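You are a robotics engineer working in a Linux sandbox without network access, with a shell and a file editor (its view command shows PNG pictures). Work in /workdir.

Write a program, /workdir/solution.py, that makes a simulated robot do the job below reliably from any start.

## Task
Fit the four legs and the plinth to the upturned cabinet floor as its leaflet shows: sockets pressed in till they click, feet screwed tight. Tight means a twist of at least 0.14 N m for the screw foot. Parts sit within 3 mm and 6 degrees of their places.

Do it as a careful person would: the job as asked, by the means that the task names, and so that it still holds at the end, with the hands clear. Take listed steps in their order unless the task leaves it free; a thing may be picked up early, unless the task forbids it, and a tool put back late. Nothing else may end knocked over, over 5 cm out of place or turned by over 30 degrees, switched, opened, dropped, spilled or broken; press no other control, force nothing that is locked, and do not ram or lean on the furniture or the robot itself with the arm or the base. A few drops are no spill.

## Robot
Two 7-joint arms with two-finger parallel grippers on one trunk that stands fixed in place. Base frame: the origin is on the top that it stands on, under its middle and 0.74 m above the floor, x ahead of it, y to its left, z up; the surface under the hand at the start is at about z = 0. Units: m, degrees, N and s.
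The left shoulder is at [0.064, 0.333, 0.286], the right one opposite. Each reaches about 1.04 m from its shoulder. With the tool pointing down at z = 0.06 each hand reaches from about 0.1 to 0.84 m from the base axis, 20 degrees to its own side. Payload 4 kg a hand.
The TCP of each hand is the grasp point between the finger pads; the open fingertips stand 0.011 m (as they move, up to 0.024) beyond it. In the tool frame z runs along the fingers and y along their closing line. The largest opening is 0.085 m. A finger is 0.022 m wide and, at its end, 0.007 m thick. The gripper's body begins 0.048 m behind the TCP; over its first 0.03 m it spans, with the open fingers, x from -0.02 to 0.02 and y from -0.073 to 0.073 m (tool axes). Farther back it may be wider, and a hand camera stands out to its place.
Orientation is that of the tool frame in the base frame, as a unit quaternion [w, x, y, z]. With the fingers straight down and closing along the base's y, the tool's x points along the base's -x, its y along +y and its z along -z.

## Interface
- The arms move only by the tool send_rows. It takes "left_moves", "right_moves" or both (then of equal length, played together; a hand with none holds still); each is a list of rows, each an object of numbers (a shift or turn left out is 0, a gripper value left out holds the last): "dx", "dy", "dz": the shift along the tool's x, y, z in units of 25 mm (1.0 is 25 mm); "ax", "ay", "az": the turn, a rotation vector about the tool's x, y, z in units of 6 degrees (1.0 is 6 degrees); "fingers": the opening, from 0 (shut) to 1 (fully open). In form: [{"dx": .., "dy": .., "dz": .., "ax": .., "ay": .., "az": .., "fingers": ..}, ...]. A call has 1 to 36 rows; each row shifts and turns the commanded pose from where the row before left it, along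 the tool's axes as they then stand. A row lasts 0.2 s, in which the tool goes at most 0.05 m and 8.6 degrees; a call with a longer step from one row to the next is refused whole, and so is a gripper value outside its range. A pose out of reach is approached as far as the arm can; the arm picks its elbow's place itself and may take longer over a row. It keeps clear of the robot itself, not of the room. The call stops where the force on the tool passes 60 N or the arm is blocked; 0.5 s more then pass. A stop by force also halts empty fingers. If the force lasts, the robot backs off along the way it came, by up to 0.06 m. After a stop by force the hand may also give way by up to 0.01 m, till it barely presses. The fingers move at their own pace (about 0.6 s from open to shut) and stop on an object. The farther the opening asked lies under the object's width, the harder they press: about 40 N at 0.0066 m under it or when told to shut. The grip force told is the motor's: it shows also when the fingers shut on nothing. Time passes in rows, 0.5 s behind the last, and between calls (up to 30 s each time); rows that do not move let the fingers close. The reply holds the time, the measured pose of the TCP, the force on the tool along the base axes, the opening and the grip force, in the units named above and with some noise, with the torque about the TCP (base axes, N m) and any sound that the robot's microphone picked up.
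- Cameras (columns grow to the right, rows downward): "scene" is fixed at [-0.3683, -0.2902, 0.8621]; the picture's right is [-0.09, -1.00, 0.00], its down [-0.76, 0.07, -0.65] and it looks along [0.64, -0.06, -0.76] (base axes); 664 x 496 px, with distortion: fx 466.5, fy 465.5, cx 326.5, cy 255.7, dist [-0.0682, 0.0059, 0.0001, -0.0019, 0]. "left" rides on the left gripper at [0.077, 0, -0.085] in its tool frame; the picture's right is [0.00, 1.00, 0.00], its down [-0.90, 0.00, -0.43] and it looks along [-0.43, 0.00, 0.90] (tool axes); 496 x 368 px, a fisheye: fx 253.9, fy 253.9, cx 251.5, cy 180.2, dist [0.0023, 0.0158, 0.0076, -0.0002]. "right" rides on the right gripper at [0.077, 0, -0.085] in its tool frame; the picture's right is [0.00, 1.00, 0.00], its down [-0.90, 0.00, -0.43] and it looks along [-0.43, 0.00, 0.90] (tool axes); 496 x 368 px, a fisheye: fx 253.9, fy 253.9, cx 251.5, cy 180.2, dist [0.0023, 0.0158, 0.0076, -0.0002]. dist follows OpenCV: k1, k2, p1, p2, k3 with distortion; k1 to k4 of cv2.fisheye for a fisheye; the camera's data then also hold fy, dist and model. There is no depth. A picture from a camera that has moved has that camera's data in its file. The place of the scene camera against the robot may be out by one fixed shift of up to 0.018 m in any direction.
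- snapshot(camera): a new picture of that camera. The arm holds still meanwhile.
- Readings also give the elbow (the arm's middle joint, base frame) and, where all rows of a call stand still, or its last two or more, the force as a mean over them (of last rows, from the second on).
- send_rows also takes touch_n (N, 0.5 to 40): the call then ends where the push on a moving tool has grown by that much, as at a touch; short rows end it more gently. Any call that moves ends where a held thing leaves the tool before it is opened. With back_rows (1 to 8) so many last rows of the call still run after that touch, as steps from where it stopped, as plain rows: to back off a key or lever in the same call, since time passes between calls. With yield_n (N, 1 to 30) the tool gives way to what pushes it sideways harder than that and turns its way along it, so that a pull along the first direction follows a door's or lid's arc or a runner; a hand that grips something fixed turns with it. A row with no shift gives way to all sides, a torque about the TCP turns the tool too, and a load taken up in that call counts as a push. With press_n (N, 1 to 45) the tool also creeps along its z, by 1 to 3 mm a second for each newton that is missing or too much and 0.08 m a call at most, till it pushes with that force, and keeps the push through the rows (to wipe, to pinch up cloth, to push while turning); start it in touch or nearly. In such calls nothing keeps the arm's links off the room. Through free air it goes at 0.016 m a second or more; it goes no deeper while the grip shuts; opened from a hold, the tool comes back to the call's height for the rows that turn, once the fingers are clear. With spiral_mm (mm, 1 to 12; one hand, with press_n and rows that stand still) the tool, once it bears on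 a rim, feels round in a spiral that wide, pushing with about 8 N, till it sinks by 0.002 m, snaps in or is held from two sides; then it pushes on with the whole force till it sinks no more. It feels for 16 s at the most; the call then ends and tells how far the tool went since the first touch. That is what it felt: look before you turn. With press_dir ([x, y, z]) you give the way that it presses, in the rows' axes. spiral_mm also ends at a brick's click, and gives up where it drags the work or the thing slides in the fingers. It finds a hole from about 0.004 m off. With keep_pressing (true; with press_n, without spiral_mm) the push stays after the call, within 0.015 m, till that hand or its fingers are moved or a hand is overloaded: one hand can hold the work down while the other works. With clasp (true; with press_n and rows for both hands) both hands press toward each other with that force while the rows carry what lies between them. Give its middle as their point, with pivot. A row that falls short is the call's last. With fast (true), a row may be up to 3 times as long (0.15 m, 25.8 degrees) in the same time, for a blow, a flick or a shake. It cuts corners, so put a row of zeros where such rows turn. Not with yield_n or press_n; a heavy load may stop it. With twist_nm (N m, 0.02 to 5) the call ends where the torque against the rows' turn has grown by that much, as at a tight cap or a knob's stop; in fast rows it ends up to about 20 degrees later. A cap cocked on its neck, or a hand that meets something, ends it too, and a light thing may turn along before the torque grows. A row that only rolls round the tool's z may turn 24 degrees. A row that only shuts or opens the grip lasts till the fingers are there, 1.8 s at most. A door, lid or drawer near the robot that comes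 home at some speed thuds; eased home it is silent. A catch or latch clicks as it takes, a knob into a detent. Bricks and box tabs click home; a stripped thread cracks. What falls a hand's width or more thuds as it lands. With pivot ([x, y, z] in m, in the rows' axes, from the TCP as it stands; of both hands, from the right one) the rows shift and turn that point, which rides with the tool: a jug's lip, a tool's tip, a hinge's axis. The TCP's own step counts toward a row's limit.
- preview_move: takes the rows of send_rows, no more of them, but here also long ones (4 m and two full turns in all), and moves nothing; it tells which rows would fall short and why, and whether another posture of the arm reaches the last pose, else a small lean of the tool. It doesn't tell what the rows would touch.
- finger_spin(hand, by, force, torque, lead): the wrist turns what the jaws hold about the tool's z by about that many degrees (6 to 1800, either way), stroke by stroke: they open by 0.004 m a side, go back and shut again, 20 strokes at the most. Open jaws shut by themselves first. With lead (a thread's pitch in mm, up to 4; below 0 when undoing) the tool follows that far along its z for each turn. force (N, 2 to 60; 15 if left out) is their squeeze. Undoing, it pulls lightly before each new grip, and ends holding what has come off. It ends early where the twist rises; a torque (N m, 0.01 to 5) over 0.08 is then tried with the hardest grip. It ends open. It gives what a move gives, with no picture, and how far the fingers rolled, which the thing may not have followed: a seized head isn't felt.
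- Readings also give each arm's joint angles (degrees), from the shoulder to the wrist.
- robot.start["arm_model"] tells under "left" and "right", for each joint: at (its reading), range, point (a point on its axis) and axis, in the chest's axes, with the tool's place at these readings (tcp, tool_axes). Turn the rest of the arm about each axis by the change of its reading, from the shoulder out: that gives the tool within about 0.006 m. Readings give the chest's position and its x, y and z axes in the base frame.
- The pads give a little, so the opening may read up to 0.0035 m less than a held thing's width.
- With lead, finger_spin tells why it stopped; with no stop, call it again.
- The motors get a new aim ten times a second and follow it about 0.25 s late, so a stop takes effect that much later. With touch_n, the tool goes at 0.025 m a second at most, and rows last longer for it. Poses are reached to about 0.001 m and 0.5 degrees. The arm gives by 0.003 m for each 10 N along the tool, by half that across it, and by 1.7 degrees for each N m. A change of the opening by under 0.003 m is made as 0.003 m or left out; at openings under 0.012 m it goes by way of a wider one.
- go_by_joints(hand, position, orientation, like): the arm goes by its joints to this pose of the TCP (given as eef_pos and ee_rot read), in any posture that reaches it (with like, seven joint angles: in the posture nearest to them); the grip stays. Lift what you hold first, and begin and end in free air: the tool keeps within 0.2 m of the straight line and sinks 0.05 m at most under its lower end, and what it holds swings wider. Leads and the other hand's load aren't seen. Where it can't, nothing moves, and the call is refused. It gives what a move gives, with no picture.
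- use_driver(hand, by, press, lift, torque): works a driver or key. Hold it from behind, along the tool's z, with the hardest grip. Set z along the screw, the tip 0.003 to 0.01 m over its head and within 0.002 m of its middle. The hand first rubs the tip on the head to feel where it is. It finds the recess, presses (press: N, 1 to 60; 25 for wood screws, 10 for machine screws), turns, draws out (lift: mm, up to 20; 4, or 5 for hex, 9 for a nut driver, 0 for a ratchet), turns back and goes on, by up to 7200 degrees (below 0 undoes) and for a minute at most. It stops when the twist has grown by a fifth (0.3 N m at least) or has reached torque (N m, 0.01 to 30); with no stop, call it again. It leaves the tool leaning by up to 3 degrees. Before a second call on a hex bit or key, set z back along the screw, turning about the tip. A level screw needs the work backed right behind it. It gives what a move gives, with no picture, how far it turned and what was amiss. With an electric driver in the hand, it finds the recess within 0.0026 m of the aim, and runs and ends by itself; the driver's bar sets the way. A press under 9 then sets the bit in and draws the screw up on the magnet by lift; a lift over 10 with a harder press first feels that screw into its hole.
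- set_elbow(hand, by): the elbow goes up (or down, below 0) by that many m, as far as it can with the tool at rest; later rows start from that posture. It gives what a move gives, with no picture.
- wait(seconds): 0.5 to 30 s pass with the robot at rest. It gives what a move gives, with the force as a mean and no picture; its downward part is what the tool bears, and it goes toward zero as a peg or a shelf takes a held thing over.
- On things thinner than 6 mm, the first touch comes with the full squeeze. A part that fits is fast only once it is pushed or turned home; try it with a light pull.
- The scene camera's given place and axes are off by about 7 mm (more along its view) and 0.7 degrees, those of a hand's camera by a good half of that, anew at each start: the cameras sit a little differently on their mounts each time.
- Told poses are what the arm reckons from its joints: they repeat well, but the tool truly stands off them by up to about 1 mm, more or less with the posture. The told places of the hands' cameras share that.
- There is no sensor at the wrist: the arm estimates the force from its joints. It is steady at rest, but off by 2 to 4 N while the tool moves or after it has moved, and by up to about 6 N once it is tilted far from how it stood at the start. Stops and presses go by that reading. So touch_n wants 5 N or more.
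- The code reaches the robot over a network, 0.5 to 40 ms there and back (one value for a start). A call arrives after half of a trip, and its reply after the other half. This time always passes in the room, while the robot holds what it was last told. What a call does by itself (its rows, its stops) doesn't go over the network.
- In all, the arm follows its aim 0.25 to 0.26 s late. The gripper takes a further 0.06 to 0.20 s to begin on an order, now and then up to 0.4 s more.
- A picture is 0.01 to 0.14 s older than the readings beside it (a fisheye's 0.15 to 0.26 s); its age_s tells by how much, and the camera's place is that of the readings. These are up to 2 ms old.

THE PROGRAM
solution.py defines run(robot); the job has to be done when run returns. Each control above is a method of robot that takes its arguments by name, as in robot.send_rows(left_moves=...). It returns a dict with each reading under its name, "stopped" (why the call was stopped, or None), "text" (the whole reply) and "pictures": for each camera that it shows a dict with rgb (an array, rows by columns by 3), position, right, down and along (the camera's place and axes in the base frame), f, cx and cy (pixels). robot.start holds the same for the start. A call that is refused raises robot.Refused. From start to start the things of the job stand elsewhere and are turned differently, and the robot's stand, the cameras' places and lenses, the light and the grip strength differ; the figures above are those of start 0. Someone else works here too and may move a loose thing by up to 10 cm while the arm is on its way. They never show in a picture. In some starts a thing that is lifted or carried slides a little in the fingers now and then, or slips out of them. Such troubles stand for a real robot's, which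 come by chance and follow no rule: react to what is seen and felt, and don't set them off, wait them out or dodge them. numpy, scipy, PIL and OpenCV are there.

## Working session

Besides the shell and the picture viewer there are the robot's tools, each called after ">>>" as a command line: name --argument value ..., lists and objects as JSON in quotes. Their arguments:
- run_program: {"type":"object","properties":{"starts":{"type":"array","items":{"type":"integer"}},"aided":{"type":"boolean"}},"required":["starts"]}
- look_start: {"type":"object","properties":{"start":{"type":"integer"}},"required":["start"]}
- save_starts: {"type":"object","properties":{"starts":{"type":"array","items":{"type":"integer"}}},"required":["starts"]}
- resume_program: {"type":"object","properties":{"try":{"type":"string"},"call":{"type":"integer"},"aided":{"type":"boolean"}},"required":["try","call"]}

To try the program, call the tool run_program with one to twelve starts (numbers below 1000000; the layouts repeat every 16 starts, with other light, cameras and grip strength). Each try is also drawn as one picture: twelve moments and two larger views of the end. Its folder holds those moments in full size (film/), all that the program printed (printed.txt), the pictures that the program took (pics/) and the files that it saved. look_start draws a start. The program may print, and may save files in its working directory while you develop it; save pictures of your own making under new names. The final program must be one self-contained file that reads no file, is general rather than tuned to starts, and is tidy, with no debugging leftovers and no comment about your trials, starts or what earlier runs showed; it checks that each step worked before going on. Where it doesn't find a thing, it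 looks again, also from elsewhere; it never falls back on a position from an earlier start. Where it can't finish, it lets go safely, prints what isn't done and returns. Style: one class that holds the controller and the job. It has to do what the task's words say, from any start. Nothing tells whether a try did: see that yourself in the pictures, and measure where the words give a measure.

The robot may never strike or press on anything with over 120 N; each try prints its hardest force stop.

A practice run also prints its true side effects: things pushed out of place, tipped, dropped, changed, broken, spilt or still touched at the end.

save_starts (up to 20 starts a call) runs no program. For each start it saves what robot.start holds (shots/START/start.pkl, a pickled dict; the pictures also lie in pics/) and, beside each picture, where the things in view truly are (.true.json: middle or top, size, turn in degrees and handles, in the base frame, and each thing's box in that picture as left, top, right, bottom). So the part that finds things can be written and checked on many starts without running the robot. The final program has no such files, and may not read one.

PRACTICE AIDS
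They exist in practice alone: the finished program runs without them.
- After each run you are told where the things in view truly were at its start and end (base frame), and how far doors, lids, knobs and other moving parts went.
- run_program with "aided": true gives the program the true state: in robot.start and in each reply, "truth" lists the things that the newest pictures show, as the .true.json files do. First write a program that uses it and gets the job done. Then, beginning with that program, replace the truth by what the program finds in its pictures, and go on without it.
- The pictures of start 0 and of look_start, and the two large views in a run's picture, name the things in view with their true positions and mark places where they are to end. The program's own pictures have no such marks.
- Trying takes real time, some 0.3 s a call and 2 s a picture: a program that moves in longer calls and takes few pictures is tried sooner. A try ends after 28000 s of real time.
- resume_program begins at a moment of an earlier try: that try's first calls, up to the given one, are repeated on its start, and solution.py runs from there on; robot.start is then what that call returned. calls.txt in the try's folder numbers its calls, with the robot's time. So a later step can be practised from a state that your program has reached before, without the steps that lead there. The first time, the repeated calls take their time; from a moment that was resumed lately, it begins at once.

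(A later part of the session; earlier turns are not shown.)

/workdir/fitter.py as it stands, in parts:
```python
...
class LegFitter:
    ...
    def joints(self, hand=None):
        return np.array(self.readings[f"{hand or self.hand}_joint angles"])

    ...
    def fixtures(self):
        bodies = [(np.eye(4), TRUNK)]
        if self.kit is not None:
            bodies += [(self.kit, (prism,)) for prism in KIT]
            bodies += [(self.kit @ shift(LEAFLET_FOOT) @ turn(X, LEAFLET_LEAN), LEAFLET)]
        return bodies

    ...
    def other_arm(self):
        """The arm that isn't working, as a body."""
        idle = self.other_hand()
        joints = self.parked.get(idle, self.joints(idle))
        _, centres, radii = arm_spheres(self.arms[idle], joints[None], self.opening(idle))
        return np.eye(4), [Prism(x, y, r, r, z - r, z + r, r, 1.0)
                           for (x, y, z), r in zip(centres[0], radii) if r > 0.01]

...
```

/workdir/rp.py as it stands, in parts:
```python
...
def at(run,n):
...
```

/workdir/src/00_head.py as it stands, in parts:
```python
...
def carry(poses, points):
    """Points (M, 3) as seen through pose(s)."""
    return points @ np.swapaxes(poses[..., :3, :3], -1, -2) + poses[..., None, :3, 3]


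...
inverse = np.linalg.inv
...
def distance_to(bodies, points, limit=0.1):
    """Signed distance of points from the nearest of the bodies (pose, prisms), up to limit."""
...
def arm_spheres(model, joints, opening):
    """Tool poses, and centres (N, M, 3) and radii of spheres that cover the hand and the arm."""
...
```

```bash
cd /workdir; cat src/50_job.py src/90_tail.py
```

```text
    # ---- fitting parts

    def seat(self, kind, leg):
        """The pose of a part that has just been put in."""
        x, y = (0.0, LEGS[0, 1] - RINGS[0, 1]) if kind == "plinth" else LEGS[leg]
        return self.panel @ shift([x, y, SEAT[kind]])

    def fitted(self, kind, leg):
        return next((thing for thing in self.things if (thing.kind, thing.leg) == (kind, leg)), None)

    def offset_of(self, carrier, leg, views, hiders, play=1e-4):
        """How far a leg's holes, or the top of its socket or tube, stand off their place."""
        if carrier is None:
            offsets = []
            for view in views:
                numbers, pixels = match_holes(view, self.panel, 0.004)
                offsets += list((at_height(view, pixels, self.panel[2, 3] + PANEL_TOP)
                                 - carry(self.panel, HOLES[numbers]))[numbers // 2 == leg])
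            return sum(offsets, np.zeros(3)) / max(len(offsets), 1)
        thing = self.fitted(carrier, leg)
        lean = 0.1 if carrier == "socket" else 1.0
        pose, quality = fit_shape(carrier, thing.pose, views, self.parts([thing]) + hiders,
                                  (0.002, 0.002, play, lean, lean, 0.1), (8, 5, 3, 2))
        return (top_of(carrier, pose) - top_of(carrier, thing.pose)) * (quality > GOOD_FIT - 0.2)

    def watch(self, carrier, legs):
        """Measure the held part against its carriers with the other hand's camera.

        The grip is then set as if they stood exactly at their places.
        """
        thing, kind = self.held, self.held.kind
        ends = RINGS if kind == "plinth" else np.zeros((1, 3))
        with self.holding_still():
            hiders, views = [self.other_arm()], []
            for spot, leg in zip(carry(thing.pose, ends), legs):
                views += self.look_round(spot - 0.01 * Z, 4 // len(legs), 0.2,
                                         without=[thing, self.fitted(carrier, leg)])
        bodies = hiders + self.parts()
        pose, _ = fit_held(kind, self.tool(), thing.grip.pose, views, bodies)
        pose, quality = fit_turned(kind, pose, views, bodies, slack=(0.004,) * 3 + (2,) * 3)
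        if quality < GOOD_FIT - 0.2:
            raise Setback(f"the {kind} in the hand can't be made out")
        seen = carry(pose, ends)
        wanted = seen - [self.offset_of(carrier, leg, views, hiders + [(pose, SOLIDS[kind])], 0.002)
                         for leg in legs]
        twist = turn(np.cross(unit(seen[0] - seen[-1]), unit(wanted[0] - wanted[-1])), np.degrees(1))
        thing.grip.pose = (inverse(self.tool()) @ shift(wanted.mean(0)) @ twist
                           @ shift(-seen.mean(0)) @ pose)

    def approach(self, leg):
        """Carry the held part to high over its place; return the path that leads on from there."""
        kind, grip = self.held.kind, self.held.grip
        for _ in range(3):
            tools = self.seat(kind, leg) @ alike(kind) @ inverse(grip.pose)
            costs = self.rate(tools, grip.width, grip.opening)
            path = self.go_to_one(self.place_options(kind, tools, self.seat(kind, leg), costs,
                                                     grip.width))
            if kind == "plinth":
                self.watch("tube", (0, 1))
            else:
                self.measure_grip(self.picture())
            goal = self.goal_near(leg, path[3])
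            if turn_between(goal, path[3]) < 6 and norm((goal - path[3])[:3, 3]) < 0.005:
                return path
        raise Setback(f"the {kind} keeps shifting in the fingers")

    def goal_near(self, leg, tool):
        """Of the tool poses that put the held part into its place, the nearest to a given one."""
        kind = self.held.kind
        return min(self.seat(kind, leg) @ alike(kind) @ inverse(self.held.grip.pose),
                   key=lambda pose: turn_between(pose, tool))

    def press(self, force, seconds=1.0, **options):
        """Push straight down with the hand and ease off again; tell whether something clicked."""
        down = (-self.tool()[2, :3]).tolist()
        replies = [self.send([{"dz": 0.0}] * round(seconds / 0.2), press_n=force, press_dir=down,
                             **options),
                   self.send([{"dz": 0.0}] * 6, press_n=LIGHT_PUSH, press_dir=down)]
        return any("snap" in reply.get("heard", "") for reply in replies)

    def plug_in(self, leg):
        """Put the held socket, tube or foot into what takes it; tell whether it is home."""
        thing, kind = self.held, self.held.kind
        path = self.approach(leg)
        self.creep(path[1])
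        view, offset = self.picture(), np.zeros(3)
        quality = self.measure_grip(view)
        square_hidden = kind == "tube" and thing.grip.pose[0, 2] > 0.2
        if quality < GOOD_FIT - 0.05 or square_hidden or thing.tries:
            self.watch(CARRIER[kind], (leg,))
        else:
            offset = self.offset_of(CARRIER[kind], leg, [view], [(self.carried(), SOLIDS[kind])])
        goal = shift(offset * [1, 1, 0]) @ self.goal_near(leg, path[3])
        self.creep(shift(max(goal[2, 3] - path[3][2, 3], 0) * Z) @ path[1])
        for gap in (0.015, 0.008, 0.003):
            self.creep(shift((ENTRY[kind] + gap) * Z) @ goal)
        self.advance(shift(-0.001 * Z) @ goal)
        if kind == "socket":
            return (self.press(PUSH[kind], 2.0) or self.press(PUSH[kind], spiral_mm=4)
                    or self.press(PUSH[kind], 2.0))
        if self.tool()[2, 3] - goal[2, 3] > ENTRY[kind] / 2:
            self.press(PUSH[kind], spiral_mm=4)
        if self.tool()[2, 3] - goal[2, 3] > ENTRY[kind] - 0.005:
            raise Setback(f"the {kind} did not go in")
        return kind == "tube" and self.tool()[2, 3] - goal[2, 3] < 0.004

    def slip_on(self):
        """Put the held plinth's rings over the front tubes and slide it down.

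        They come down tipped and behind their places, are drawn forward against the tubes, which
        give a little and so centre in them, and are then levelled.
        """
        grip, seat = self.held.grip, self.seat("plinth", 0)

        def tool_for(tip, back, depth):
            return (seat @ shift([0, back / 1000, ENTRY["plinth"] - depth / 1000])
                    @ tipped(tip * RING_TIP) @ inverse(grip.pose))

        self.approach(0)
        for stage in ((1, 7, -15), (1, 7, -4), (1, 7, 4.5), (1, 2, 4.5), (1, -1.7, 4.5),
                      (0.5, -1.7, 4.5), (0, -1.7, 4.5), (0, -0.5, 9)):
            self.creep(tool_for(*stage))
        self.watch("socket", (0, 1))
        depths = carry(seat, RINGS)[:, 2] + ENTRY["plinth"] - carry(self.carried(), RINGS)[:, 2]
        if depths.min() < 0.004:
            raise Setback("a ring has stayed on top of its tube")
        for depth in (1000 * depths.mean() + 4, 30, 1000 * ENTRY["plinth"] + 1):
            self.advance(tool_for(0, 0, depth))
        return True

    def stack(self, leg):
        """The parts that stand on each other at a leg's place, from the lowest up."""
        things = (self.fitted(kind, leg) for kind in ("socket", "tube", "foot"))
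        return [thing for thing in things if thing]

    def unseat(self, thing):
        """Count a fitted part, and what stands on it, as loose again, and plan to look there."""
        self.unclear.append(middle_of(thing.kind, thing.pose))
        for other in self.stack(thing.leg) if thing.kind != "plinth" else [thing]:
            if SEAT[other.kind] >= SEAT[thing.kind]:
                other.leg, other.home = None, False

    def screw_down(self):
        """Spin the foot between the fingers till it has the twist asked for."""
        for _ in range(4):
            stopped = self.command("finger_spin", hand=self.hand, by=1800, force=20, torque=TWIST,
                                   lead=THREAD_PITCH * 1000)["stopped"]
            if stopped and "rose" in stopped:
                return
        raise Setback("the foot does not come tight")

    def fasten(self, thing):
        """Press or screw home a part that stands at its place; a socket by what stands in it."""
        kind = thing.kind
        handle = self.stack(thing.leg)[-1] if kind == "socket" else thing
        try:
            if not self.take_hold(partial(self.pick_options, [handle],
                                          lean=0 if kind == "foot" else 30)):
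                raise Setback(f"there is no way to get at the {kind}")
        except Setback:
            self.unseat(thing)
            raise
        self.held = None
        if kind == "foot":
            self.screw_down()
        else:
            self.press(PUSH[kind], 3.0)
        self.set_fingers(handle.grip.opening)
        self.let_go()
        thing.pose = self.seat(kind, thing.leg) @ shift(-THREAD_LENGTH * (kind == "foot") * Z)

    def sits(self, thing, views):
        """Whether the pictures show a part at its place."""
        pose, quality = fit_shape(thing.kind, thing.pose, views,
                                  self.fixtures() + self.parts([thing]), (0.003,) * 3 + (3,) * 3)
        off = middle_of(thing.kind, pose) - middle_of(thing.kind, thing.pose)
        return (quality > GOOD_FIT - (0.2 if thing.kind == "plinth" else 0.1)
                and norm(off[:2]) < 0.004 and abs(off[2]) < 0.002 and angle(pose[:3, 2], Z) < 4)

    def inspect(self, thing, views):
        """Check that a part sits where it was put, in doubt with more pictures."""
        if not self.sits(thing, views):
            self.open_hand()
            spots = (carry(thing.pose, RINGS) if thing.kind == "plinth"
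                     else [middle_of(thing.kind, thing.pose)])
            if not self.sits(thing, [view for spot in spots
                                     for view in self.look_round(spot, 3, 0.22, without=[thing])]):
                self.unseat(thing)
                raise Setback(f"the {thing.kind} does not sit as it should")

    # ---- the job

    def clear_up(self):
        """Look where things have changed; parts that stand at their places stay there."""
        while self.unclear:
            self.use("right")
            self.search_near(self.unclear.pop())
        for kind, leg in STEPS:
            for thing in self.loose(kind):
                off = middle_of(kind, thing.pose) - middle_of(kind, self.seat(kind, leg))
                if (norm(off[:2]) < 0.005 and off[2] < 0.85 * ENTRY[kind]
                        and angle(thing.pose[:3, 2], Z) < 10 and not self.fitted(kind, leg)
                        and (kind == "socket" or self.fitted(CARRIER[kind], leg))):
                    thing.leg = leg

    def in_the_place(self, kind, leg):
        """The loose parts that lie where a part, or the fingers that bring it, have to go."""
        place = [(self.seat(kind, leg), SOLIDS[kind])]
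        return [thing for thing in self.loose() if thing.moves < 4 and distance_to(
            place, carry(thing.pose, skin(thing.kind))).min() < 0.025]

    def move_aside(self, things):
        """Put the first of the parts that can be gripped down at a better place."""
        plans = [*(partial(self.pick_options, [thing]) for thing in things),
                 *(partial(self.rough_options, thing) for thing in things)]
        if not any(map(self.take_hold, plans)):
            return False
        self.lift()
        self.put_down()
        return True

    def fetch(self, kind, leg):
        """Lift a part so that it can be fitted, or else move it or another to a better place."""
        if not self.loose(kind):
            self.use("right")
            self.survey(wide=True)
            if not self.loose(kind):
                raise Setback(f"no {kind} is to be found")
            return
        wanted = self.loose(kind)
        if self.move_aside(self.in_the_place(kind, leg)):
            return
        if self.take_hold(partial(self.pick_options, wanted, self.seat(kind, leg))):
            return self.lift()
        movable = sorted((thing for thing in wanted if thing.moves < 4), key=lambda thing: thing.moves)
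        blockers = [other for other in self.loose("socket", "tube", "foot")
                    if other.kind != kind and other.moves < 2 and distance_to(
                        [(thing.pose, SOLIDS[kind]) for thing in wanted],
                        middle_of(other.kind, other.pose)) < 0.09]
        if not self.move_aside(movable + blockers):
            self.unclear += [middle_of(kind, thing.pose) for thing in wanted]
            raise Setback(f"there is no way to take hold of a {kind}")

    def recover(self):
        """Get back to free air after a setback, and take note of a part that has been lost."""
        for _ in range(3):
            if self.held and not self.holds():
                self.unclear.append(middle_of(self.held.kind, self.carried()))
                self.forget(self.held)
                self.held = None
            with suppress(Setback):
                return self.rise()

    def fit(self, kind, leg):
        """Do what comes next for one step of the leaflet."""
        if self.held and (self.held.kind != kind or self.held.grip.rough or self.fitted(kind, leg)):
            self.put_down()
        if not self.held:
            self.clear_up()
        thing = self.fitted(kind, leg) or self.held
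        if thing is None:
            return self.fetch(kind, leg)
        if thing is not self.held:
            home = True
            self.fasten(thing)
        else:
            home = self.slip_on() if kind == "plinth" else self.plug_in(leg)
            thing.leg, thing.failures = leg, []
            self.let_go()
            thing.pose = self.seat(kind, leg)
        self.inspect(thing, [self.picture()])
        thing.home = home

    def undone(self):
        return [step for step in STEPS if not getattr(self.fitted(*step), "home", False)]

    def review(self):
        """Look over the finished work: a foot's height vouches for the whole leg under it."""
        self.open_hand()
        views = [view for front, back in ((0, 2), (1, 3)) for view in self.look_round(
            (top_of("foot", self.fitted("foot", front).pose)
             + top_of("foot", self.fitted("foot", back).pose)) / 2 - 0.04 * Z)]
        for thing in self.things:
            if thing.kind in ("plinth", "foot"):
                self.inspect(thing, views)

    def work(self):
        """Go through the steps in their order, trying again after setbacks."""
        setbacks = Counter()
        while True:
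            step = next(iter(self.undone()), None)
            try:
                if step is None:
                    return self.review()
                if self.held and self.held.tries > 2:
                    self.put_down()
                self.fit(*step)
            except Setback as setback:
                self.recover()
                setbacks[step] += 1
                if setbacks[step] == MOST_SETBACKS:
                    raise
                if self.held:
                    self.held.tries += 3 if isinstance(setback, NoWay) else 1
                print(f"Trying again, as {setback}")

    def prepare(self):
        self.locate_kit()
        self.hand = "right"
        self.use("left")
        self.calibrate_camera()
        self.use("right")
        self.survey(self.calibrate_camera())

    def withdraw(self):
        """Let go of whatever is held, safely, and take the hand away from the work."""
        with suppress(Setback):
            if self.held:
                self.put_down()
        with suppress(Setback):
            if self.held:
                self.advance(shift(-lowest_point(self.held.kind, self.carried()) * Z) @ self.tool())
                self.let_go()
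        with suppress(Setback):
            self.park()

    def run(self):
        try:
            self.prepare()
            self.work()
        except Setback as setback:
            print(f"Giving up, as {setback}")
        except Exception as fault:
            print(f"Giving up after a fault: {fault!r}")
        self.withdraw()
        for kind, count in Counter(kind for kind, _ in self.undone()).items():
            print(f"Not done: {count} x {kind}")

def run(robot):
    LegFitter(robot).run()
```

```bash
cd /workdir; cat tr.sh cl.py see.py rp.py mkdev.py; cat dev.py
```

```text
#!/bin/bash
# tr.sh RUN [pattern]: compact trace
cut -c1-${W:-190} runs/$1/trace.txt | grep -E "${2:-.}"
"""cl.py RUN A B: raw calls."""
import sys,dev,numpy as np
L=dev.load('runs/'+sys.argv[1])
for i in range(int(sys.argv[2]),min(int(sys.argv[3])+1,len(L))):
    n,k,r=L[i]
    if isinstance(r,str): print(i,n,'REFUSED',r[:80]); continue
    if n=='snapshot': print(i,n); continue
    h=k.get('hand') or ('left' if 'left_moves' in k else 'right')
    rows=k.get(h+'_moves',[]); o={a:b for a,b in k.items() if a in('touch_n','press_n','spiral_mm')}
    print(i,n[:4],h[0],len(rows),rows[0].get('fingers','') if rows else '',o or '',r['clock'],'p',(np.array(r[h+'_eef_pos'])*1000).round(1),'F',r[h+'_wrist_force'],'M',r[h+'_ft_torque'],'w',round(r[h+'_width']*1000,1),'g',r[h+'_gripper_force'],r.get('heard',''),(r['stopped'] or '')[:70].replace('stopped ',''))
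"""see.py RUN CALL...: replay a run and draw the pictures of those snapshot calls with the model after the next fits."""
from ds import *
import sys,os
from cam0 import mont
run='runs/'+sys.argv[1]; want=[int(a) for a in sys.argv[2:] if a.isdigit()]; zoom='z' in sys.argv[2:]
calls=dev.load(run)
sts=sorted(int(s.split('_')[-1][:-4]) for s in glob.glob(run+'/state_*.pkl'))
ims=[]
for n in want:
    st=pickle.load(open(run+f'/state_{max([s for s in sts if s<=n] or sts[:1])}.pkl','rb'))
    f=LegFitter.__new__(LegFitter); vars(f).update(st)
    for nm,k,r in calls[:n+1]:
        if not isinstance(r,str): f.readings.update(r)
    nm,k,r=calls[n]; assert nm=='snapshot',nm; f.hand=k['camera']
    v=develop(f.make_view(r['pictures'][f.hand],f.hand),f.balances[f.hand])
    fits=[]
    if os.path.exists(run+'/fits.pkl'): fits=[(k,P) for c,k,P,q in dev.load(run+'/fits.pkl') if c==n]
    im=draw(v,fits,.6)
    if zoom: im=im[250:1000,350:1150]
    cv2.putText(im,str(n),(10,50),0,1.6,(255,0,0),3); ims.append(im)
mont('v/a.png',ims,min(len(ims),3 if zoom else 2),.65 if zoom else .55)
"""at(run,n): controller state near call n, and views of snapshot calls."""
from ds import *
_c={}
def at(run,n):
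    run='runs/'+run
    if run not in _c: _c.clear(); _c[run]=dev.load(run)
    calls=_c[run]
    sts=sorted(int(s.split('_')[-1][:-4]) for s in glob.glob(run+'/state_*.pkl'))
    st=pickle.load(open(run+f'/state_{max([s for s in sts if s<=n] or sts[:1])}.pkl','rb'))
    r=R(); r.start=calls[0][2]; f=LegFitter(r); vars(f).update(st); f.truth=None
    for nm,k,r in calls[:n+1]:
        if not isinstance(r,str): f.readings.update(r); f.truth=r.get('truth',f.truth)
    return f,calls
def view(run,n):
    f,calls=at(run,n); nm,k,r=calls[n]; assert nm=='snapshot',nm; f.hand=k['camera']
    v=develop(f.make_view(r['pictures'][f.hand],f.hand),f.balances[f.hand]); v.call=n
    return f,v
def views(run,a,b):
    _,calls=at(run,0)
    return [view(run,n)[1] for n in range(a,b+1) if calls[n][0]=='snapshot']
"""mkdev.py [python expr: {start: injections}] -> self-contained traced solution.py"""
import sys,re
f=open('fitter.py').read(); f=f[:f.rindex('def run(robot):')]
d=open('dev.py').read().replace('import fitter\nfrom fitter import *\n','').replace('_fs=fitter.fit_shape','_fs=fit_shape').replace('fitter.fit_shape=_fit','fit_shape=_fit').replace('fitter.STEPS','STEPS')
d=d[:d.index('class Replay')]+d[d.index("KN={"):]
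d=re.sub(r'    if state:\n.*\n    else: f=T\(p\)','    f=T(p)',d)
open('solution.py','w').write("import os\nos.environ['OMP_NUM_THREADS']='1'\n"+f+d+f'''
PLAN={sys.argv[1] if len(sys.argv)>1 else {}}
def run(robot):
    INJECT[:]=PLAN.get(int(os.getcwd().split('start')[-1]),[])
    job_run(robot)
''')
"""Dev harness: logs calls and views. Not part of the final program."""
import pickle, time, sys, os, traceback
import numpy as np
import fitter
from fitter import *

class Proxy:
    def __init__(s, robot):
        s.r=robot; s.start=robot.start; s.Refused=robot.Refused; s.n=0; s.truth=robot.start.get('truth')
        s.log=open('log.pkl','wb'); pickle.dump(('start',{},robot.start),s.log); s.log.flush()
        s.clock=0
    def __getattr__(s,name):
        f=getattr(s.r,name)
        def call(**k):
            s.n+=1
            try: r=f(**k)
            except s.Refused as e:
                pickle.dump((name,k,str(e)),s.log); s.log.flush(); raise
            if 'truth' in r: s.truth=r['truth']
            s.clock=r.get('clock',s.clock)
            pickle.dump((name,k,r),s.log); s.log.flush()
            return r
        return call

class Replay:
    class Refused(Exception): pass
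        s.calls=load(path); s.start=s.calls[0][2]; s.n=0; s.truth=s.start.get('truth'); s.clock=0
    def __getattr__(s,name):
        def call(**k):
            s.n+=1
            if s.n>=len(s.calls): raise SystemExit('log ends')
            nm,kk,r=s.calls[s.n]
            if nm!=name: raise SystemExit(f'replay differs at {s.n}: {name} vs {nm}')
            if isinstance(r,str): raise s.Refused(r)
            if 'truth' in r: s.truth=r['truth']
            s.clock=r.get('clock',s.clock)
            return r
        return call

def load(path):
    out=[]
    with open(path if path.endswith('.pkl') else path+'/log.pkl','rb') as f:
        while True:
            try: out.append(pickle.load(f))
            except (EOFError,pickle.UnpicklingError): return out

def survey_run(robot):
    t0=time.time()
    p=Proxy(robot); f=LegFitter(p)
    def say(*a): print(f'[{p.clock:.0f}s wall {time.time()-t0:.0f} cpu {time.process_time():.0f} #{p.n}]',*a,flush=True)
    f.clutter=[(np.eye(4),(block(3000,3000,0,110),))]
    f.locate_kit()
    f.hand='left'; f.park(); f.hand='right'
    f.calibrate_camera(); say('calibrated',f.panel[:3,3].round(4),f.mounts['right'][:3,3].round(4))
    views=[]
    for u,v in ((0.18,-0.15),(0.42,-0.1),(-0.15,-0.2),(-0.36,0.05),(-0.4,-0.17)):
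        own=[]
        for _ in range(3):
            try: own.append(f.look_at(carry(f.kit,np.array([[u,v,0.03]]))[0],0.3,unlike=own))
            except Setback as e: say(e)
        views+=own
    pickle.dump(dict(kit=f.kit,panel=f.panel,mounts=f.mounts),open('state.pkl','wb'))

def plinth_run(robot):
    p=Proxy(robot); f=LegFitter(p)
    f.clutter=[(np.eye(4),(block(3000,3000,0,95),))]
    f.locate_kit()
    f.hand='left'; f.park(); f.hand='right'
    f.calibrate_camera()
    for u in (-.135,.135):
        own=[]
        for _ in range(7):
            try: own.append(f.look_at(carry(f.kit,np.array([[u,.165,0.06]]))[0],0.17,unlike=own))
            except Setback as e: print(e)
    pickle.dump(dict(kit=f.kit,panel=f.panel,mounts=f.mounts),open('state.pkl','wb'))

KN={'leg socket':'socket','leg tube':'tube','screw foot':'foot','plinth board':'plinth'}
def brief(x):
    if isinstance(x,np.ndarray):
        if x.shape==(4,4): return f'<{(x[:3,3]*1000).round(1).tolist()} tilt{min(angle(x[:3,2],Z),angle(x[:3,2],-Z)):.1f} yaw{np.degrees(np.arctan2(x[1,0],x[0,0])):.1f}>'
        return str(x.round(4).tolist()) if x.size<8 else f'arr{x.shape}'
    if isinstance(x,SimpleNamespace):
        if hasattr(x,'kind'): return x.kind+brief(x.pose)
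        if hasattr(x,'width'): return f'grip(lean {np.degrees(np.arctan2(inverse(x.pose)[2,0],-inverse(x.pose)[2,2])):.0f} h{inverse(x.pose)[2,3]*1000:.0f} o{x.opening*1000:.0f})'
        return 'view'
    if isinstance(x,(list,tuple)): return '['+','.join(map(brief,x[:4]))+('..' if len(x)>4 else '')+']'
    if isinstance(x,float): return f'{x:.4g}'
    if isinstance(x,dict): return notes(x)
    return str(x)[:60]
def notes(r):
    if 'text' not in r: return 'dict'
    skip=('clock','left_','right_','chest','left joints','right joints')
    return ' | '.join(l for l in r['text'].split('\n') if not l.startswith(skip))[:200]
QUIET={'holding_still','approach','goal_near','in_the_place','move_aside','work','undone','stack','resting_places','screw_down','inspect','shortened','tool','joints','opening','command','send','rows_to','make_view','fixtures','parts','obstacles','clearance','effort','awkwardness','reachable','hop_is_clear','raised','route','follow','loose','missing','rate','pick_paths','place_paths','pick_options','holds','carried','seat','fitted','move','creep','picture','open_hand','look_at','go_to_one','rise','add','use','place_options','forget','look_round','arm','free_spots','run','take_hold','set_fingers','let_go','fetch','pick','insert','line_up','prepare','locate_kit','park','other_arm','other_hand','rough_options','lift','plug_in','slip_on','clear_up'}
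def traced(p,log=None):
    log=log or open('trace.txt','w'); depth=[0]; t0=time.time()
    class T(LegFitter): pass
    fl=open('fits.pkl','wb')
    def keep(kind,P,q=0): pickle.dump((p.n,kind,P,q),fl); fl.flush()
    def say(*a): print(f'{p.clock:5.0f} #{p.n:<4d}'+' '*depth[0],*a,file=log,flush=True)
    def wrap(name,fn):
        def w(s,*a,**k):
            big=name in('fit','fetch','pick','put_down','survey','search_near','recover','grasp','fasten','review','withdraw')
            if big: say(name,*map(brief,a if name not in('pick','survey') else ()),s.hand if name=='grasp' else '')
            if name in('fit','review'): pickle.dump({k:v for k,v in vars(s).items() if k not in('robot','prepare')},open(f'state_{p.n}.pkl','wb'))
            before=s.held.grip.pose.copy() if name in('measure_grip','watch') else None
            depth[0]+=1
            if name!='offset_of': FITS.clear()
            try: r=fn(s,*a,**k)
            except Exception as e:
                if not isinstance(e,Setback) and not hasattr(e,'told'): say(traceback.format_exc())
                depth[0]-=1
                if not hasattr(e,'told'): e.told=1; say('!!',name,e,'q',np.round(FITS[-4:],2))
                raise
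            depth[0]-=1
            if not big:
                x=''
                if name in('confirm','sits'): x='q'+str(np.round(FITS,2))
                if name in('measure_grip','watch'):
                    g=s.held.grip.pose; k=s.held.kind; d=g@inverse(before); c=middle_of(k,g)-middle_of(k,before)
                    keep(k,s.carried()); say(name,f'q{r:.2f}' if name!='watch' else np.round(FITS[-3:],2),f'moved {(c*1000).round(1)} rot {Rotation.from_matrix(d[:3,:3]).as_rotvec(degrees=True).round(1)}'+versus(k,s.carried())); return r
                if name=='sits': keep(*LAST); x+=versus(*LAST)+' off'+str(((middle_of(*LAST)-middle_of(a[0].kind,a[0].pose))*1000).round(1)); a=()
                if name=='offset_of': say(name,(r*1000).round(1),np.round(FITS[-1:],2)); keep(*LAST) if a[0] else 0; return r
                if name=='confirm': keep(a[0].kind,a[0].pose)
                if name=='confirm': x+=versus(a[0].kind,a[0].pose); a=()
                if name in('advance','press','set_fingers'): x=f"F{s.readings[s.hand+'_wrist_force']} M{s.readings[s.hand+'_ft_torque']} w{s.opening()*1000:.1f} z{s.tool()[2,3]*1000:.1f} {(s.readings['stopped'] or '').split(': ')[-1][:16]}"; a=[v for v in a if not isinstance(v,np.ndarray)]
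                if name in('take_stock',): a=(); x=f'missing {s.missing()}'
                say(name,*map(brief,a),'->',brief(r) if r is not None else '',x)
            return r
        return w
    def versus(kind,P):
        c=middle_of(kind,P); ts=[t for t in p.truth or [] if KN.get(t['name'])==kind]
        if not ts: return ''
        t=min(ts,key=lambda t:norm(c-t['centre'])); per={'socket':180,'tube':90,'foot':1,'plinth':360}[kind]
        return f" err{((c-t['centre'])*1000).round(1)} tilt {angle(P[:3,2],Z):.1f}/{t['tilt']} yaw {(np.degrees(np.arctan2(P[1,0],P[0,0]))-t['yaw']+per/2)%per-per/2:.1f}"
    for name,fn in list(vars(LegFitter).items()):
        if callable(fn) and not isinstance(fn,staticmethod) and not name.startswith('_') and name not in QUIET: setattr(T,name,wrap(name,fn))
    oc=LegFitter.command
    def command(s,name,**k):
        r=inject(s,name,k,oc,say) if INJECT else None
        if r is None: r=oc(s,name,**k)
        if name in('finger_spin',) or 'spiral_mm' in k or (name!='snapshot' and (('touch_n' not in k and r.get('stopped')) or ('heard' in r['text'] and 'snap' not in r['text']))): say(name,notes(r),f'z{s.tool()[2,3]*1000:.1f}')
        return r
    T.command=command; T.say=staticmethod(say)
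    return T
INJECT=[]; SEEN={'grip':None,'lifts':Counter(),'calls':Counter()}
def inject(s,name,k,oc,say):
    """Let the held thing go during a carry, to practise the recovery."""
    if not s.held or name not in('go_by_joints','send_rows'): return None
    if SEEN['grip'] is not s.held.grip: SEEN['grip']=s.held.grip; SEEN['lifts'][s.held.kind]+=1; SEEN['calls'].clear()
    key=name if name=='go_by_joints' else 'touch' if 'touch_n' in k else 'rows'
    SEEN['calls'][key]+=1
    for item in INJECT:
        kind,nth,what,count,share=item
        if (kind,nth,what,count)==(s.held.kind,SEEN['lifts'][kind],key,SEEN['calls'][key]):
            INJECT.remove(item)
            if name=='go_by_joints':
                q=s.joints()+(np.array(k['like'])-s.joints())*share; g=arm_chain(s.arm,q[None])[0][0]; x,y,z,w=Rotation.from_matrix(g[:3,:3]).as_quat().tolist()
                k=dict(k,position=g[:3,3].tolist(),orientation=[w,x,y,z],like=q.tolist())
            else: m=s.hand+'_moves'; k=dict(k,**{m:k[m][:max(1,round(len(k[m])*share))]})
            oc(s,name,**k); say('!! INJECT drop',item,brief(s.carried()))
            oc(s,'send_rows',**{s.hand+'_moves':[{'fingers':min(1,(s.opening()+.012)/.085)}]})
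            oc(s,'wait',seconds=0.5)
            r=oc(s,'send_rows',**{s.hand+'_moves':[{'fingers':0.0}]})
            return dict(r,stopped='the held thing left the tool')
FITS=[]; LAST=[]
_fs=fitter.fit_shape
def _fit(*a,**k):
    r=_fs(*a,**k); FITS.append(r[1]); LAST[:]=a[0],r[0]; return r
fitter.fit_shape=_fit

def job_run(robot,steps=None,state=None,then=None):
    t0=time.time()
    p=Proxy(robot); T=traced(p)
    if steps is not None: fitter.STEPS[:]=steps
    if state:
        f=T.__new__(T); vars(f).update(pickle.load(open(state,'rb'))); f.robot=p; f.readings.update(robot.start); f.prepare=lambda:None
    else: f=T(p)
    try:
        if then: then(f)
        else: f.run()
    except Exception: T.say(traceback.format_exc()); raise
    finally: T.say(f'END wall {time.time()-t0:.0f} cpu {time.process_time():.0f}')
```

```bash
cd /workdir; W=200 ./tr.sh 020_start103 | awk '$2 ~ /#(3[0-9][0-9]|4[0-5][0-9])/' | head -70; python3 cl.py 020_start103 350 372 | cut -c1-210
```

```text
  453 #302   measure_grip q0.71 moved [ 0.1 -0.  -0. ] rot [-0.1  0.   0. ] err[-0.9 -0.6  0.9] tilt 0.6/1 yaw 1.8
  453 #302   offset_of [ 0.1 -0.7  0. ] [0.8]
  459 #307   advance -> 0.0019 F[0.2, -1.7, 6.9] M[0.16, -0.02, 0.11] w31.6 z105.3 
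  464 #312   sits -> True q[0.7] err[-0.4 -0.3  0.8] tilt 0.7/0 yaw 2.7 off[ 0.8 -0.5  1.2]
  464 #312  fit plinth 0 
  468 #314   grasp plinth<[513.4, -250.9, 9.1] tilt0.5 yaw-44.9> grip(lean -0 h68 o38) right
  469 #316    !! confirm something has come near the plinth q [0.7]
  469 #316  recover 
  470 #317  fit plinth 0 
  470 #317   search_near [0.5349, -0.2289, 0.0462] 
  483 #329    take_stock -> [] missing []
  487 #330   grasp plinth<[514.5, -250.8, 9.2] tilt0.2 yaw-44.6> grip(lean -0 h68 o38) right
  488 #332    confirm ->  q[0.77] err[-0.1 -0.4 -0.7] tilt 0.2/0 yaw 0.4
  493 #335    advance 10 -> 0.0008077 F[1.9, -1.4, 0.8] M[0.23, 0.21, 0.07] w37.6 z77.5 
  495 #337   !! INJECT drop ('plinth', 1, 'rows', 1, 1) <[513.5, -250.7, 34.8] tilt0.3 yaw-44.6>
  498 #340   send_rows  z103.3
  498 #340  !! fit a move was stopped: the held thing left the tool q []
  498 #340  recover 
  500 #341  fit plinth 0 
  537 #361    offset_of [ 0.2  0.7 -0.4] [0.61]
  537 #361    offset_of [ 1.1  2.4 -0.6] [0.6]
  537 #361   watch [0.69 0.61 0.6 ] moved [ 0.3 -0.  24.6] rot [ 2.2  0.6 -0.2] err[-0.4 -1.2  0.1] tilt 21.7/22 yaw 0.0
  572 #364    go_by_joints stops so far: 1, the hardest at 89 N | stopped (left hand): the force on the tool passed its limit at 89 N (the readings are from after the stop); the commanded pose is now 
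  575 #365   !! watch a move was stopped: stopped (left hand): the force on the tool passed its limit at 89 N (the readings are from after the stop); the commanded pose is now the measured one q []
  575 #365  recover 
  576 #366  fit plinth 0 
  582 #369    go_by_joints stops so far: 2, the hardest at 89 N | stopped (left hand): the force on the tool passed its limit at 87 N (the readings are from after the stop); the commanded pose is now 
  584 #370   !! watch a move was stopped: stopped (left hand): the force on the tool passed its limit at 87 N (the readings are from after the stop); the commanded pose is now the measured one q []
  584 #370  recover 
  585 #371  put_down 
  604 #375   advance 6 -> 0.006197 F[1.0, -0.9, -1.5] M[0.18, 0.07, 0.07] w12.0 z94.5 the force on the
  607 #378  fit plinth 0 
  609 #380   grasp plinth<[320.7, -443.5, 0.3] tilt0.1 yaw135.4> grip(lean -0 h68 o38) right
  610 #382    confirm ->  q[0.73] err[-1.  -1.  -0.4] tilt 0.2/0 yaw 0.7
  615 #385    advance 10 -> 0.0009215 F[0.2, -0.3, 1.1] M[0.05, 0.03, 0.08] w37.6 z68.6 
  619 #388  fit plinth 0 
  660 #405    offset_of [-0.9 -1.9 -0.9] [0.6]
  660 #405    offset_of [ 0.4  0.6 -0.1] [0.61]
  660 #405   watch [0.71 0.6  0.61] moved [ 0.1 -0.6 -0.9] rot [ 0.   0.4 -0.5] err[-0.1  0.6 -0.2] tilt 24.1/24 yaw 0.1
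  674 #415    go_by_joints stops so far: 3, the hardest at 89 N | stopped (left hand): the force on the tool passed its limit at 74 N (the readings are from after the stop); the commanded pose is now 
  677 #416   !! watch a move was stopped: stopped (left hand): the force on the tool passed its limit at 74 N (the readings are from after the stop); the commanded pose is now the measured one q []
  677 #416  recover 
  678 #417  fit plinth 0 
  707 #433    offset_of [-0.7 -2.1 -0.6] [0.59]
  707 #433    offset_of [ 0.2 -0.1 -0.5] [0.63]
  707 #433   watch [0.72 0.59 0.63] moved [-0.4 -0.8 -0.4] rot [-0.  0.  0.] err[0.4 1.5 0.2] tilt 24.1/24 yaw 0.5
  722 #443    go_by_joints stops so far: 4, the hardest at 156 N | stopped (left hand): the force on the tool passed its limit at 156 N (the readings are from after the stop); the commanded pose is no
  726 #444   !! watch a move was stopped: stopped (left hand): the force on the tool passed its limit at 156 N (the readings are from after the stop); the commanded pose is now the measured one q []
  726 #444  recover 
  726 #445  fit plinth 0 
  734 #448    go_by_joints stops so far: 5, the hardest at 156 N | stopped (left hand): the force on the tool passed its limit at 79 N (the readings are from after the stop); the commanded pose is now
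  739 #450   !! watch a move was stopped: stopped (left hand): the force on the tool passed its limit at 79 N (the readings are from after the stop); the commanded pose is now the measured one q []
  739 #450  recover 
  740 #451  put_down 
  759 #455   advance 6 -> 0.007256 F[0.1, -0.6, -2.3] M[0.2, 0.05, 0.07] w12.0 z68.6 the force on the
  762 #458  fit plinth 0 
350 wait r 0   517.8 p [ 365.6 -398.9  209.5] F [0.5, -0.6, -2.0] M [0.17, 0.03, -0.07] w 12.0 g 47.8  
351 snapshot
352 go_b l 0   519.5 p [ 510.9 -198.4  198.7] F [-0.7, 1.8, -1.3] M [-0.52, 0.09, -0.37] w 85.2 g 0.0  
353 go_b l 0   520.9 p [ 353.7 -234.2  228.2] F [0.0, 0.9, -1.8] M [-0.48, 0.19, -0.2] w 85.2 g 0.0  
354 wait r 0   521.9 p [ 365.6 -398.9  209.5] F [0.5, -0.5, -2.0] M [0.15, 0.04, -0.07] w 12.0 g 47.8  
355 snapshot
356 go_b l 0   525.1 p [ 243.3 -111.6  327.6] F [0.8, 1.8, -0.4] M [-0.33, 0.31, -0.22] w 85.2 g 0.0  
357 go_b l 0   531.6 p [ 268.2 -177.5  231.6] F [0.2, 2.0, -0.6] M [-0.21, 0.54, -0.23] w 85.2 g 0.1  
358 wait r 0   532.6 p [ 365.5 -398.9  209.5] F [0.3, -0.5, -2.1] M [0.16, 0.02, -0.06] w 12.0 g 48.1  
359 snapshot
360 go_b l 0   534.8 p [494.9 254.5 322.4] F [-0.4, 1.8, 0.2] M [-0.29, -0.14, -0.47] w 85.2 g 0.0  
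361 go_b l 0   537.0 p [319.  480.  320.4] F [0.1, 1.5, -0.3] M [-0.31, 0.21, -0.37] w 85.2 g 0.1  
362 go_b r 0   565.5 p [ 374.4 -389.7  231.9] F [-1.1, -2.4, -1.0] M [0.29, -0.25, -0.11] w 12.0 g 48.0  
363 go_b l 0   570.1 p [582.  149.2 266.9] F [-1.2, 1.2, 0.0] M [-0.46, 0.25, -0.12] w 85.2 g 0.1  
364 go_b l 0   572.2 p [581.5  -5.7 221.5] F [0.9, 1.7, -0.6] M [-0.4, 0.12, -0.28] w 85.2 g 0.2  (left hand): the force on the tool passed its limit at 89 N (t
365 go_b l 0   575.3 p [319.5 480.4 319.9] F [-0.2, 0.4, -0.6] M [-0.14, -0.14, -0.26] w 85.2 g 0.0  
366 send r 1   576.0 p [ 373.6 -389.6  253.1] F [-1.7, -0.6, -1.4] M [0.25, -0.23, -0.06] w 12.0 g 47.7  
367 go_b r 0   577.0 p [ 374.9 -390.1  232.6] F [-0.1, -0.3, -2.0] M [0.03, -0.09, -0.03] w 12.0 g 47.6  
368 go_b l 0   579.7 p [590.5 174.1 292.5] F [-0.8, 1.3, -1.1] M [-0.47, 0.27, -0.17] w 85.2 g 0.1  
369 go_b l 0   581.5 p [ 580.4 -136.6  260.9] F [1.2, 1.6, 0.6] M [-0.31, 0.43, -0.09] w 85.2 g 0.0  (left hand): the force on the tool passed its limit at 87 N (t
370 go_b l 0   584.5 p [319.6 480.1 320. ] F [0.4, 0.8, -1.2] M [-0.3, 0.12, -0.14] w 85.2 g 0.2  
371 send r 1   585.2 p [ 373.9 -390.   252.9] F [0.1, 0.7, -2.8] M [-0.11, -0.14, -0.03] w 12.0 g 48.1  
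372 go_b r 0   592.0 p [ 345.3 -422.   338.8] F [0.4, 0.1, -1.6] M [0.0, 0.13, 0.02] w 12.0 g 47.8  
```

```bash
cd /workdir; cat > t27.py <<'E'
from rp import *
np.set_printoptions(precision=3,suppress=True,linewidth=170)
f,calls=at('020_start103',362)
for n in (352,353,356,357,363,364,368,369,414,415,442,443,447,448):
    nm,k,r=calls[n]
    if nm!='go_by_joints': print(n,nm); continue
    prev=[c for c in calls[:n] if not isinstance(c[2],str) and 'left_joint angles' in c[2]][-1][2]
    print(n,k['hand'],'from',np.array(prev['left_joint angles']).round(0),'like',np.round(k['like']),'got',np.round(r['left_joint angles']),np.round(k['position'],3), (r['stopped'] or '')[:1])
print(calls[364][2]['text'])
for t in calls[0][2]['truth']: 
    if t['name'] not in ('leg socket','leg tube','screw foot'): print(t)
E
python3 t27.py
```

```text
352 left from [ 68.  58.  57.  61.  94. -71. -10.] like [ 67.  61.  71.  55. 106. -88. -10.] got [ 67.  60.  69.  55. 108. -87. -10.] [ 0.511 -0.199  0.199] 
353 left from [ 67.  60.  69.  55. 108. -87. -10.] like [  69.   57.   61.   63.   97. -102.  -19.] got [  68.   56.   58.   63.   99. -100.  -18.] [ 0.354 -0.234  0.228] 
356 left from [  68.   56.   58.   63.   99. -100.  -18.] like [ 83.  29.  70. 115.  98. -95. -13.] got [ 80.  26.  64. 115.  99. -91. -13.] [ 0.244 -0.112  0.328] 
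357 left from [ 80.  26.  64. 115.  99. -91. -13.] like [ 79.  20.  -0. 113.  61.  25. -11.] got [ 79.  20.  -0. 113.  61.  25. -11.] [ 0.269 -0.178  0.231] 
363 left from [ 31.  -4.  58. 106.   4.  76. -18.] like [27. 28. -1. 80. 18. 64. 50.] got [28. 28. -0. 80. 18. 64. 50.] [0.582 0.15  0.267] 
364 left from [28. 28. -0. 80. 18. 64. 50.] like [ 24.  62. -60.  58.  33.  45. 116.] got [ 25.  39. -20.  71.  21.  61.  74.] [ 0.496 -0.306  0.216] s
368 left from [-26.  -1.   4. 105.  -0.  76.  76.] like [  3.  25. -13.  79.  -3.  62. 106.] got [  3.  26. -14.  79.  -2.  62. 106.] [0.591 0.175 0.293] 
369 left from [  3.  26. -14.  79.  -2.  62. 106.] like [ 33.  53. -30.  59.  -5.  42. 138.] got [ 21.  43. -25.  64.  -3.  52. 125.] [ 0.497 -0.306  0.217] s
414 left from [ -2.  -2.  28. 106.   1.  76.  75.] like [ 24.  26.  15.  80. -19.  61.  65.] got [ 23.  26.  12.  80. -18.  61.  63.] [0.595 0.132 0.283] 
415 left from [ 23.  26.  12.  80. -18.  61.  63.] like [ 50.  56.  -0.  60. -41.  40.  57.] got [ 29.  35.   8.  72. -25.  57.  62.] [ 0.469 -0.351  0.152] s
442 left from [ -2.  -2.  28. 106.   1.  76.  74.] like [ 24.  26.  14.  80. -19.  61.  65.] got [ 23.  26.  12.  80. -18.  60.  63.] [0.595 0.131 0.283] 
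443 left from [ 23.  26.  12.  80. -18.  60.  63.] like [ 50.  56.  -0.  60. -41.  40.  57.] got [ 30.  34.   8.  74. -23.  55.  61.] [ 0.469 -0.351  0.151] s
447 left from [ -0.  -2.  29. 106.   1.  76.  59.] like [ 21.  28.  15.  68. -16.  71.  43.] got [ 20.  28.  13.  69. -14.  70.  42.] [0.623 0.16  0.328] 
448 left from [ 20.  28.  13.  69. -14.  70.  42.] like [ 43.  58.  -0.  38. -33.  59.  28.] got [ 39.  52.   3.  43. -28.  63.  29.] [ 0.547 -0.33   0.238] s
clock: 572.2
left_eef_pos: [0.5815, -0.0057, 0.2215]
left_ee_rot: [0.092, -0.485, 0.866, -0.082]
left_wrist_force: [0.9, 1.7, -0.6]
left_ft_torque: [-0.4, 0.12, -0.28]
left_width: 0.0852
left_gripper_force: 0.2
left_joint angles: [24.9, 38.6, -19.8, 71.3, 21.4, 60.6, 73.5]
left_elbow: [0.2988, 0.2259, 0.6161]
right_eef_pos: [0.3742, -0.3899, 0.2323]
right_ee_rot: [0.207, 0.9, -0.372, -0.092]
right_wrist_force: [-0.9, -2.1, -0.9]
right_ft_torque: [0.23, -0.21, -0.15]
right_width: 0.012
right_gripper_force: 48.2
right_joint angles: [26.1, 22.0, 29.4, 102.5, 8.4, 76.5, -45.1]
right_elbow: [0.207, -0.2649, 0.675]
chest position: [0.0001, 0.0, 0.2857]
chest axes: [[1.0, 0.0, 0.0], [0.0, 1.0, 0.0], [0.0, 0.0, 1.0]]
stops so far: 1, the hardest at 89 N
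stopped (left hand): the force on the tool passed its limit at 89 N (the readings are from after the stop); the commanded pose is now the measured one
{'name': 'plinth board', 'centre': [0.535, -0.229, 0.047], 'size': [0.36, 0.072, 0.075], 'yaw': -45.0, 'tilt': 0, 'foot_top_z': [0.009, 0.084]}
{'name': 'leg leaflet', 'centre': [0.643, -0.121, 0.133], 'size': [0.42, 0.193, 0.265], 'yaw': -45.0, 'tilt': 0, 'foot_top_z': [0.0, 0.265]}
{'name': 'cabinet floor panel', 'centre': [0.417, -0.347, 0.018], 'size': [0.36, 0.22, 0.018], 'yaw': -45.0, 'tilt': 0, 'foot_top_z': [0.009, 0.027]}
{'name': 'leg kit board', 'centre': [0.449, -0.315, 0.018], 'size': [0.9, 0.33, 0.035], 'yaw': -45.0, 'tilt': 0, 'foot_top_z': [0.0, 0.035]}
```

```bash
cd /workdir; cat > t27.py <<'E'
from rp import *
np.set_printoptions(precision=3,suppress=True,linewidth=170)
for n in (364,369,415,443,448):
    f,calls=at('020_start103',n-1)
    nm,k,r=calls[n]
    f.held=None; f.hand='left'; f.parked={}
    a=f.joints(); b=np.array(k['like']); got=np.array(r['left_joint angles'])
    path=np.linspace(a,b,11)
    tools,c,rad=arm_spheres(f.arm,path,.085)
    leaf=f.fixtures()[-1:]
    d=distance_to(leaf,c,.2)-rad
    print(n,'leaf gap',d.min(1), 'share',np.median((got-a)/(b-a)).round(2))
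    print('   other',(distance_to([f.other_arm()],c,.2)-rad).min(1))
    print('   tcp kit',carry(inverse(f.kit),tools[[0,2,3,4,5,7,10],:3,3]).round(3).tolist())
print(f.kit)
E
python3 t27.py; ls runs/020_start103/ runs/020_start103/film
```

```text
364 leaf gap [0.125 0.125 0.125 0.125 0.125 0.125 0.125 0.125 0.125 0.125 0.125] share 0.33
   other [0.125 0.125 0.125 0.125 0.125 0.124 0.105 0.081 0.061 0.044 0.022]
   tcp kit [[0.231, -0.47, 0.267], [0.156, -0.4, 0.23], [0.123, -0.36, 0.214], [0.094, -0.317, 0.202], [0.068, -0.273, 0.192], [0.025, -0.188, 0.188], [-0.028, -0.085, 0.216]]
369 leaf gap [0.125 0.125 0.125 0.125 0.125 0.125 0.125 0.125 0.125 0.125 0.125] share 0.62
   other [0.125 0.125 0.125 0.125 0.125 0.125 0.125 0.097 0.077 0.056 0.022]
   tcp kit [[0.241, -0.494, 0.292], [0.163, -0.434, 0.276], [0.128, -0.399, 0.268], [0.095, -0.36, 0.26], [0.066, -0.319, 0.253], [0.017, -0.229, 0.238], [-0.029, -0.085, 0.217]]
415 leaf gap [0.125 0.125 0.125 0.125 0.125 0.125 0.125 0.125 0.125 0.125 0.125] share 0.29
   other [0.125 0.125 0.125 0.125 0.125 0.125 0.125 0.125 0.109 0.062 0.021]
   tcp kit [[0.209, -0.465, 0.283], [0.131, -0.399, 0.259], [0.096, -0.36, 0.247], [0.065, -0.319, 0.234], [0.038, -0.275, 0.221], [-0.005, -0.181, 0.195], [-0.04, -0.034, 0.152]]
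443 leaf gap [0.125 0.125 0.125 0.125 0.125 0.125 0.125 0.125 0.125 0.125 0.125] share 0.28
   other [0.125 0.125 0.125 0.125 0.125 0.125 0.125 0.125 0.109 0.062 0.021]
   tcp kit [[0.208, -0.465, 0.283], [0.13, -0.399, 0.259], [0.096, -0.36, 0.247], [0.065, -0.319, 0.234], [0.037, -0.274, 0.221], [-0.006, -0.181, 0.194], [-0.04, -0.033, 0.151]]
448 leaf gap [0.125 0.125 0.125 0.125 0.125 0.125 0.125 0.125 0.125 0.125 0.125] share 0.78
   other [0.125 0.125 0.125 0.125 0.125 0.125 0.125 0.111 0.076 0.047 0.019]
   tcp kit [[0.209, -0.507, 0.328], [0.126, -0.448, 0.312], [0.088, -0.413, 0.303], [0.053, -0.375, 0.294], [0.022, -0.334, 0.284], [-0.03, -0.246, 0.266], [-0.081, -0.104, 0.238]]
[[-0.713 -0.702  0.     0.416]
 [ 0.702 -0.713  0.    -0.347]
 [ 0.     0.     1.     0.   ]
 [ 0.     0.     0.     1.   ]]
runs/020_start103/:
calls.txt
film
film.png
fits.pkl
log.pkl
pics
printed.txt
solution.py
state_114.pkl
state_124.pkl
state_143.pkl
state_153.pkl
state_175.pkl
state_186.pkl
state_206.pkl
state_217.pkl
state_233.pkl
state_243.pkl
state_259.pkl
state_269.pkl
state_286.pkl
state_296.pkl
state_312.pkl
state_317.pkl
state_341.pkl
state_366.pkl
state_378.pkl
state_388.pkl
state_417.pkl
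state_445.pkl
state_458.pkl
state_468.pkl
state_497.pkl
state_521.pkl
state_86.pkl
state_95.pkl
trace.txt

runs/020_start103/film:
00_0s.png
01_30s.png
02_68s.png
03_95s.png
04_157s.png
05_225s.png
06_283s.png
07_392s.png
08_487s.png
09_632s.png
10_871s.png
11_938s.png
```

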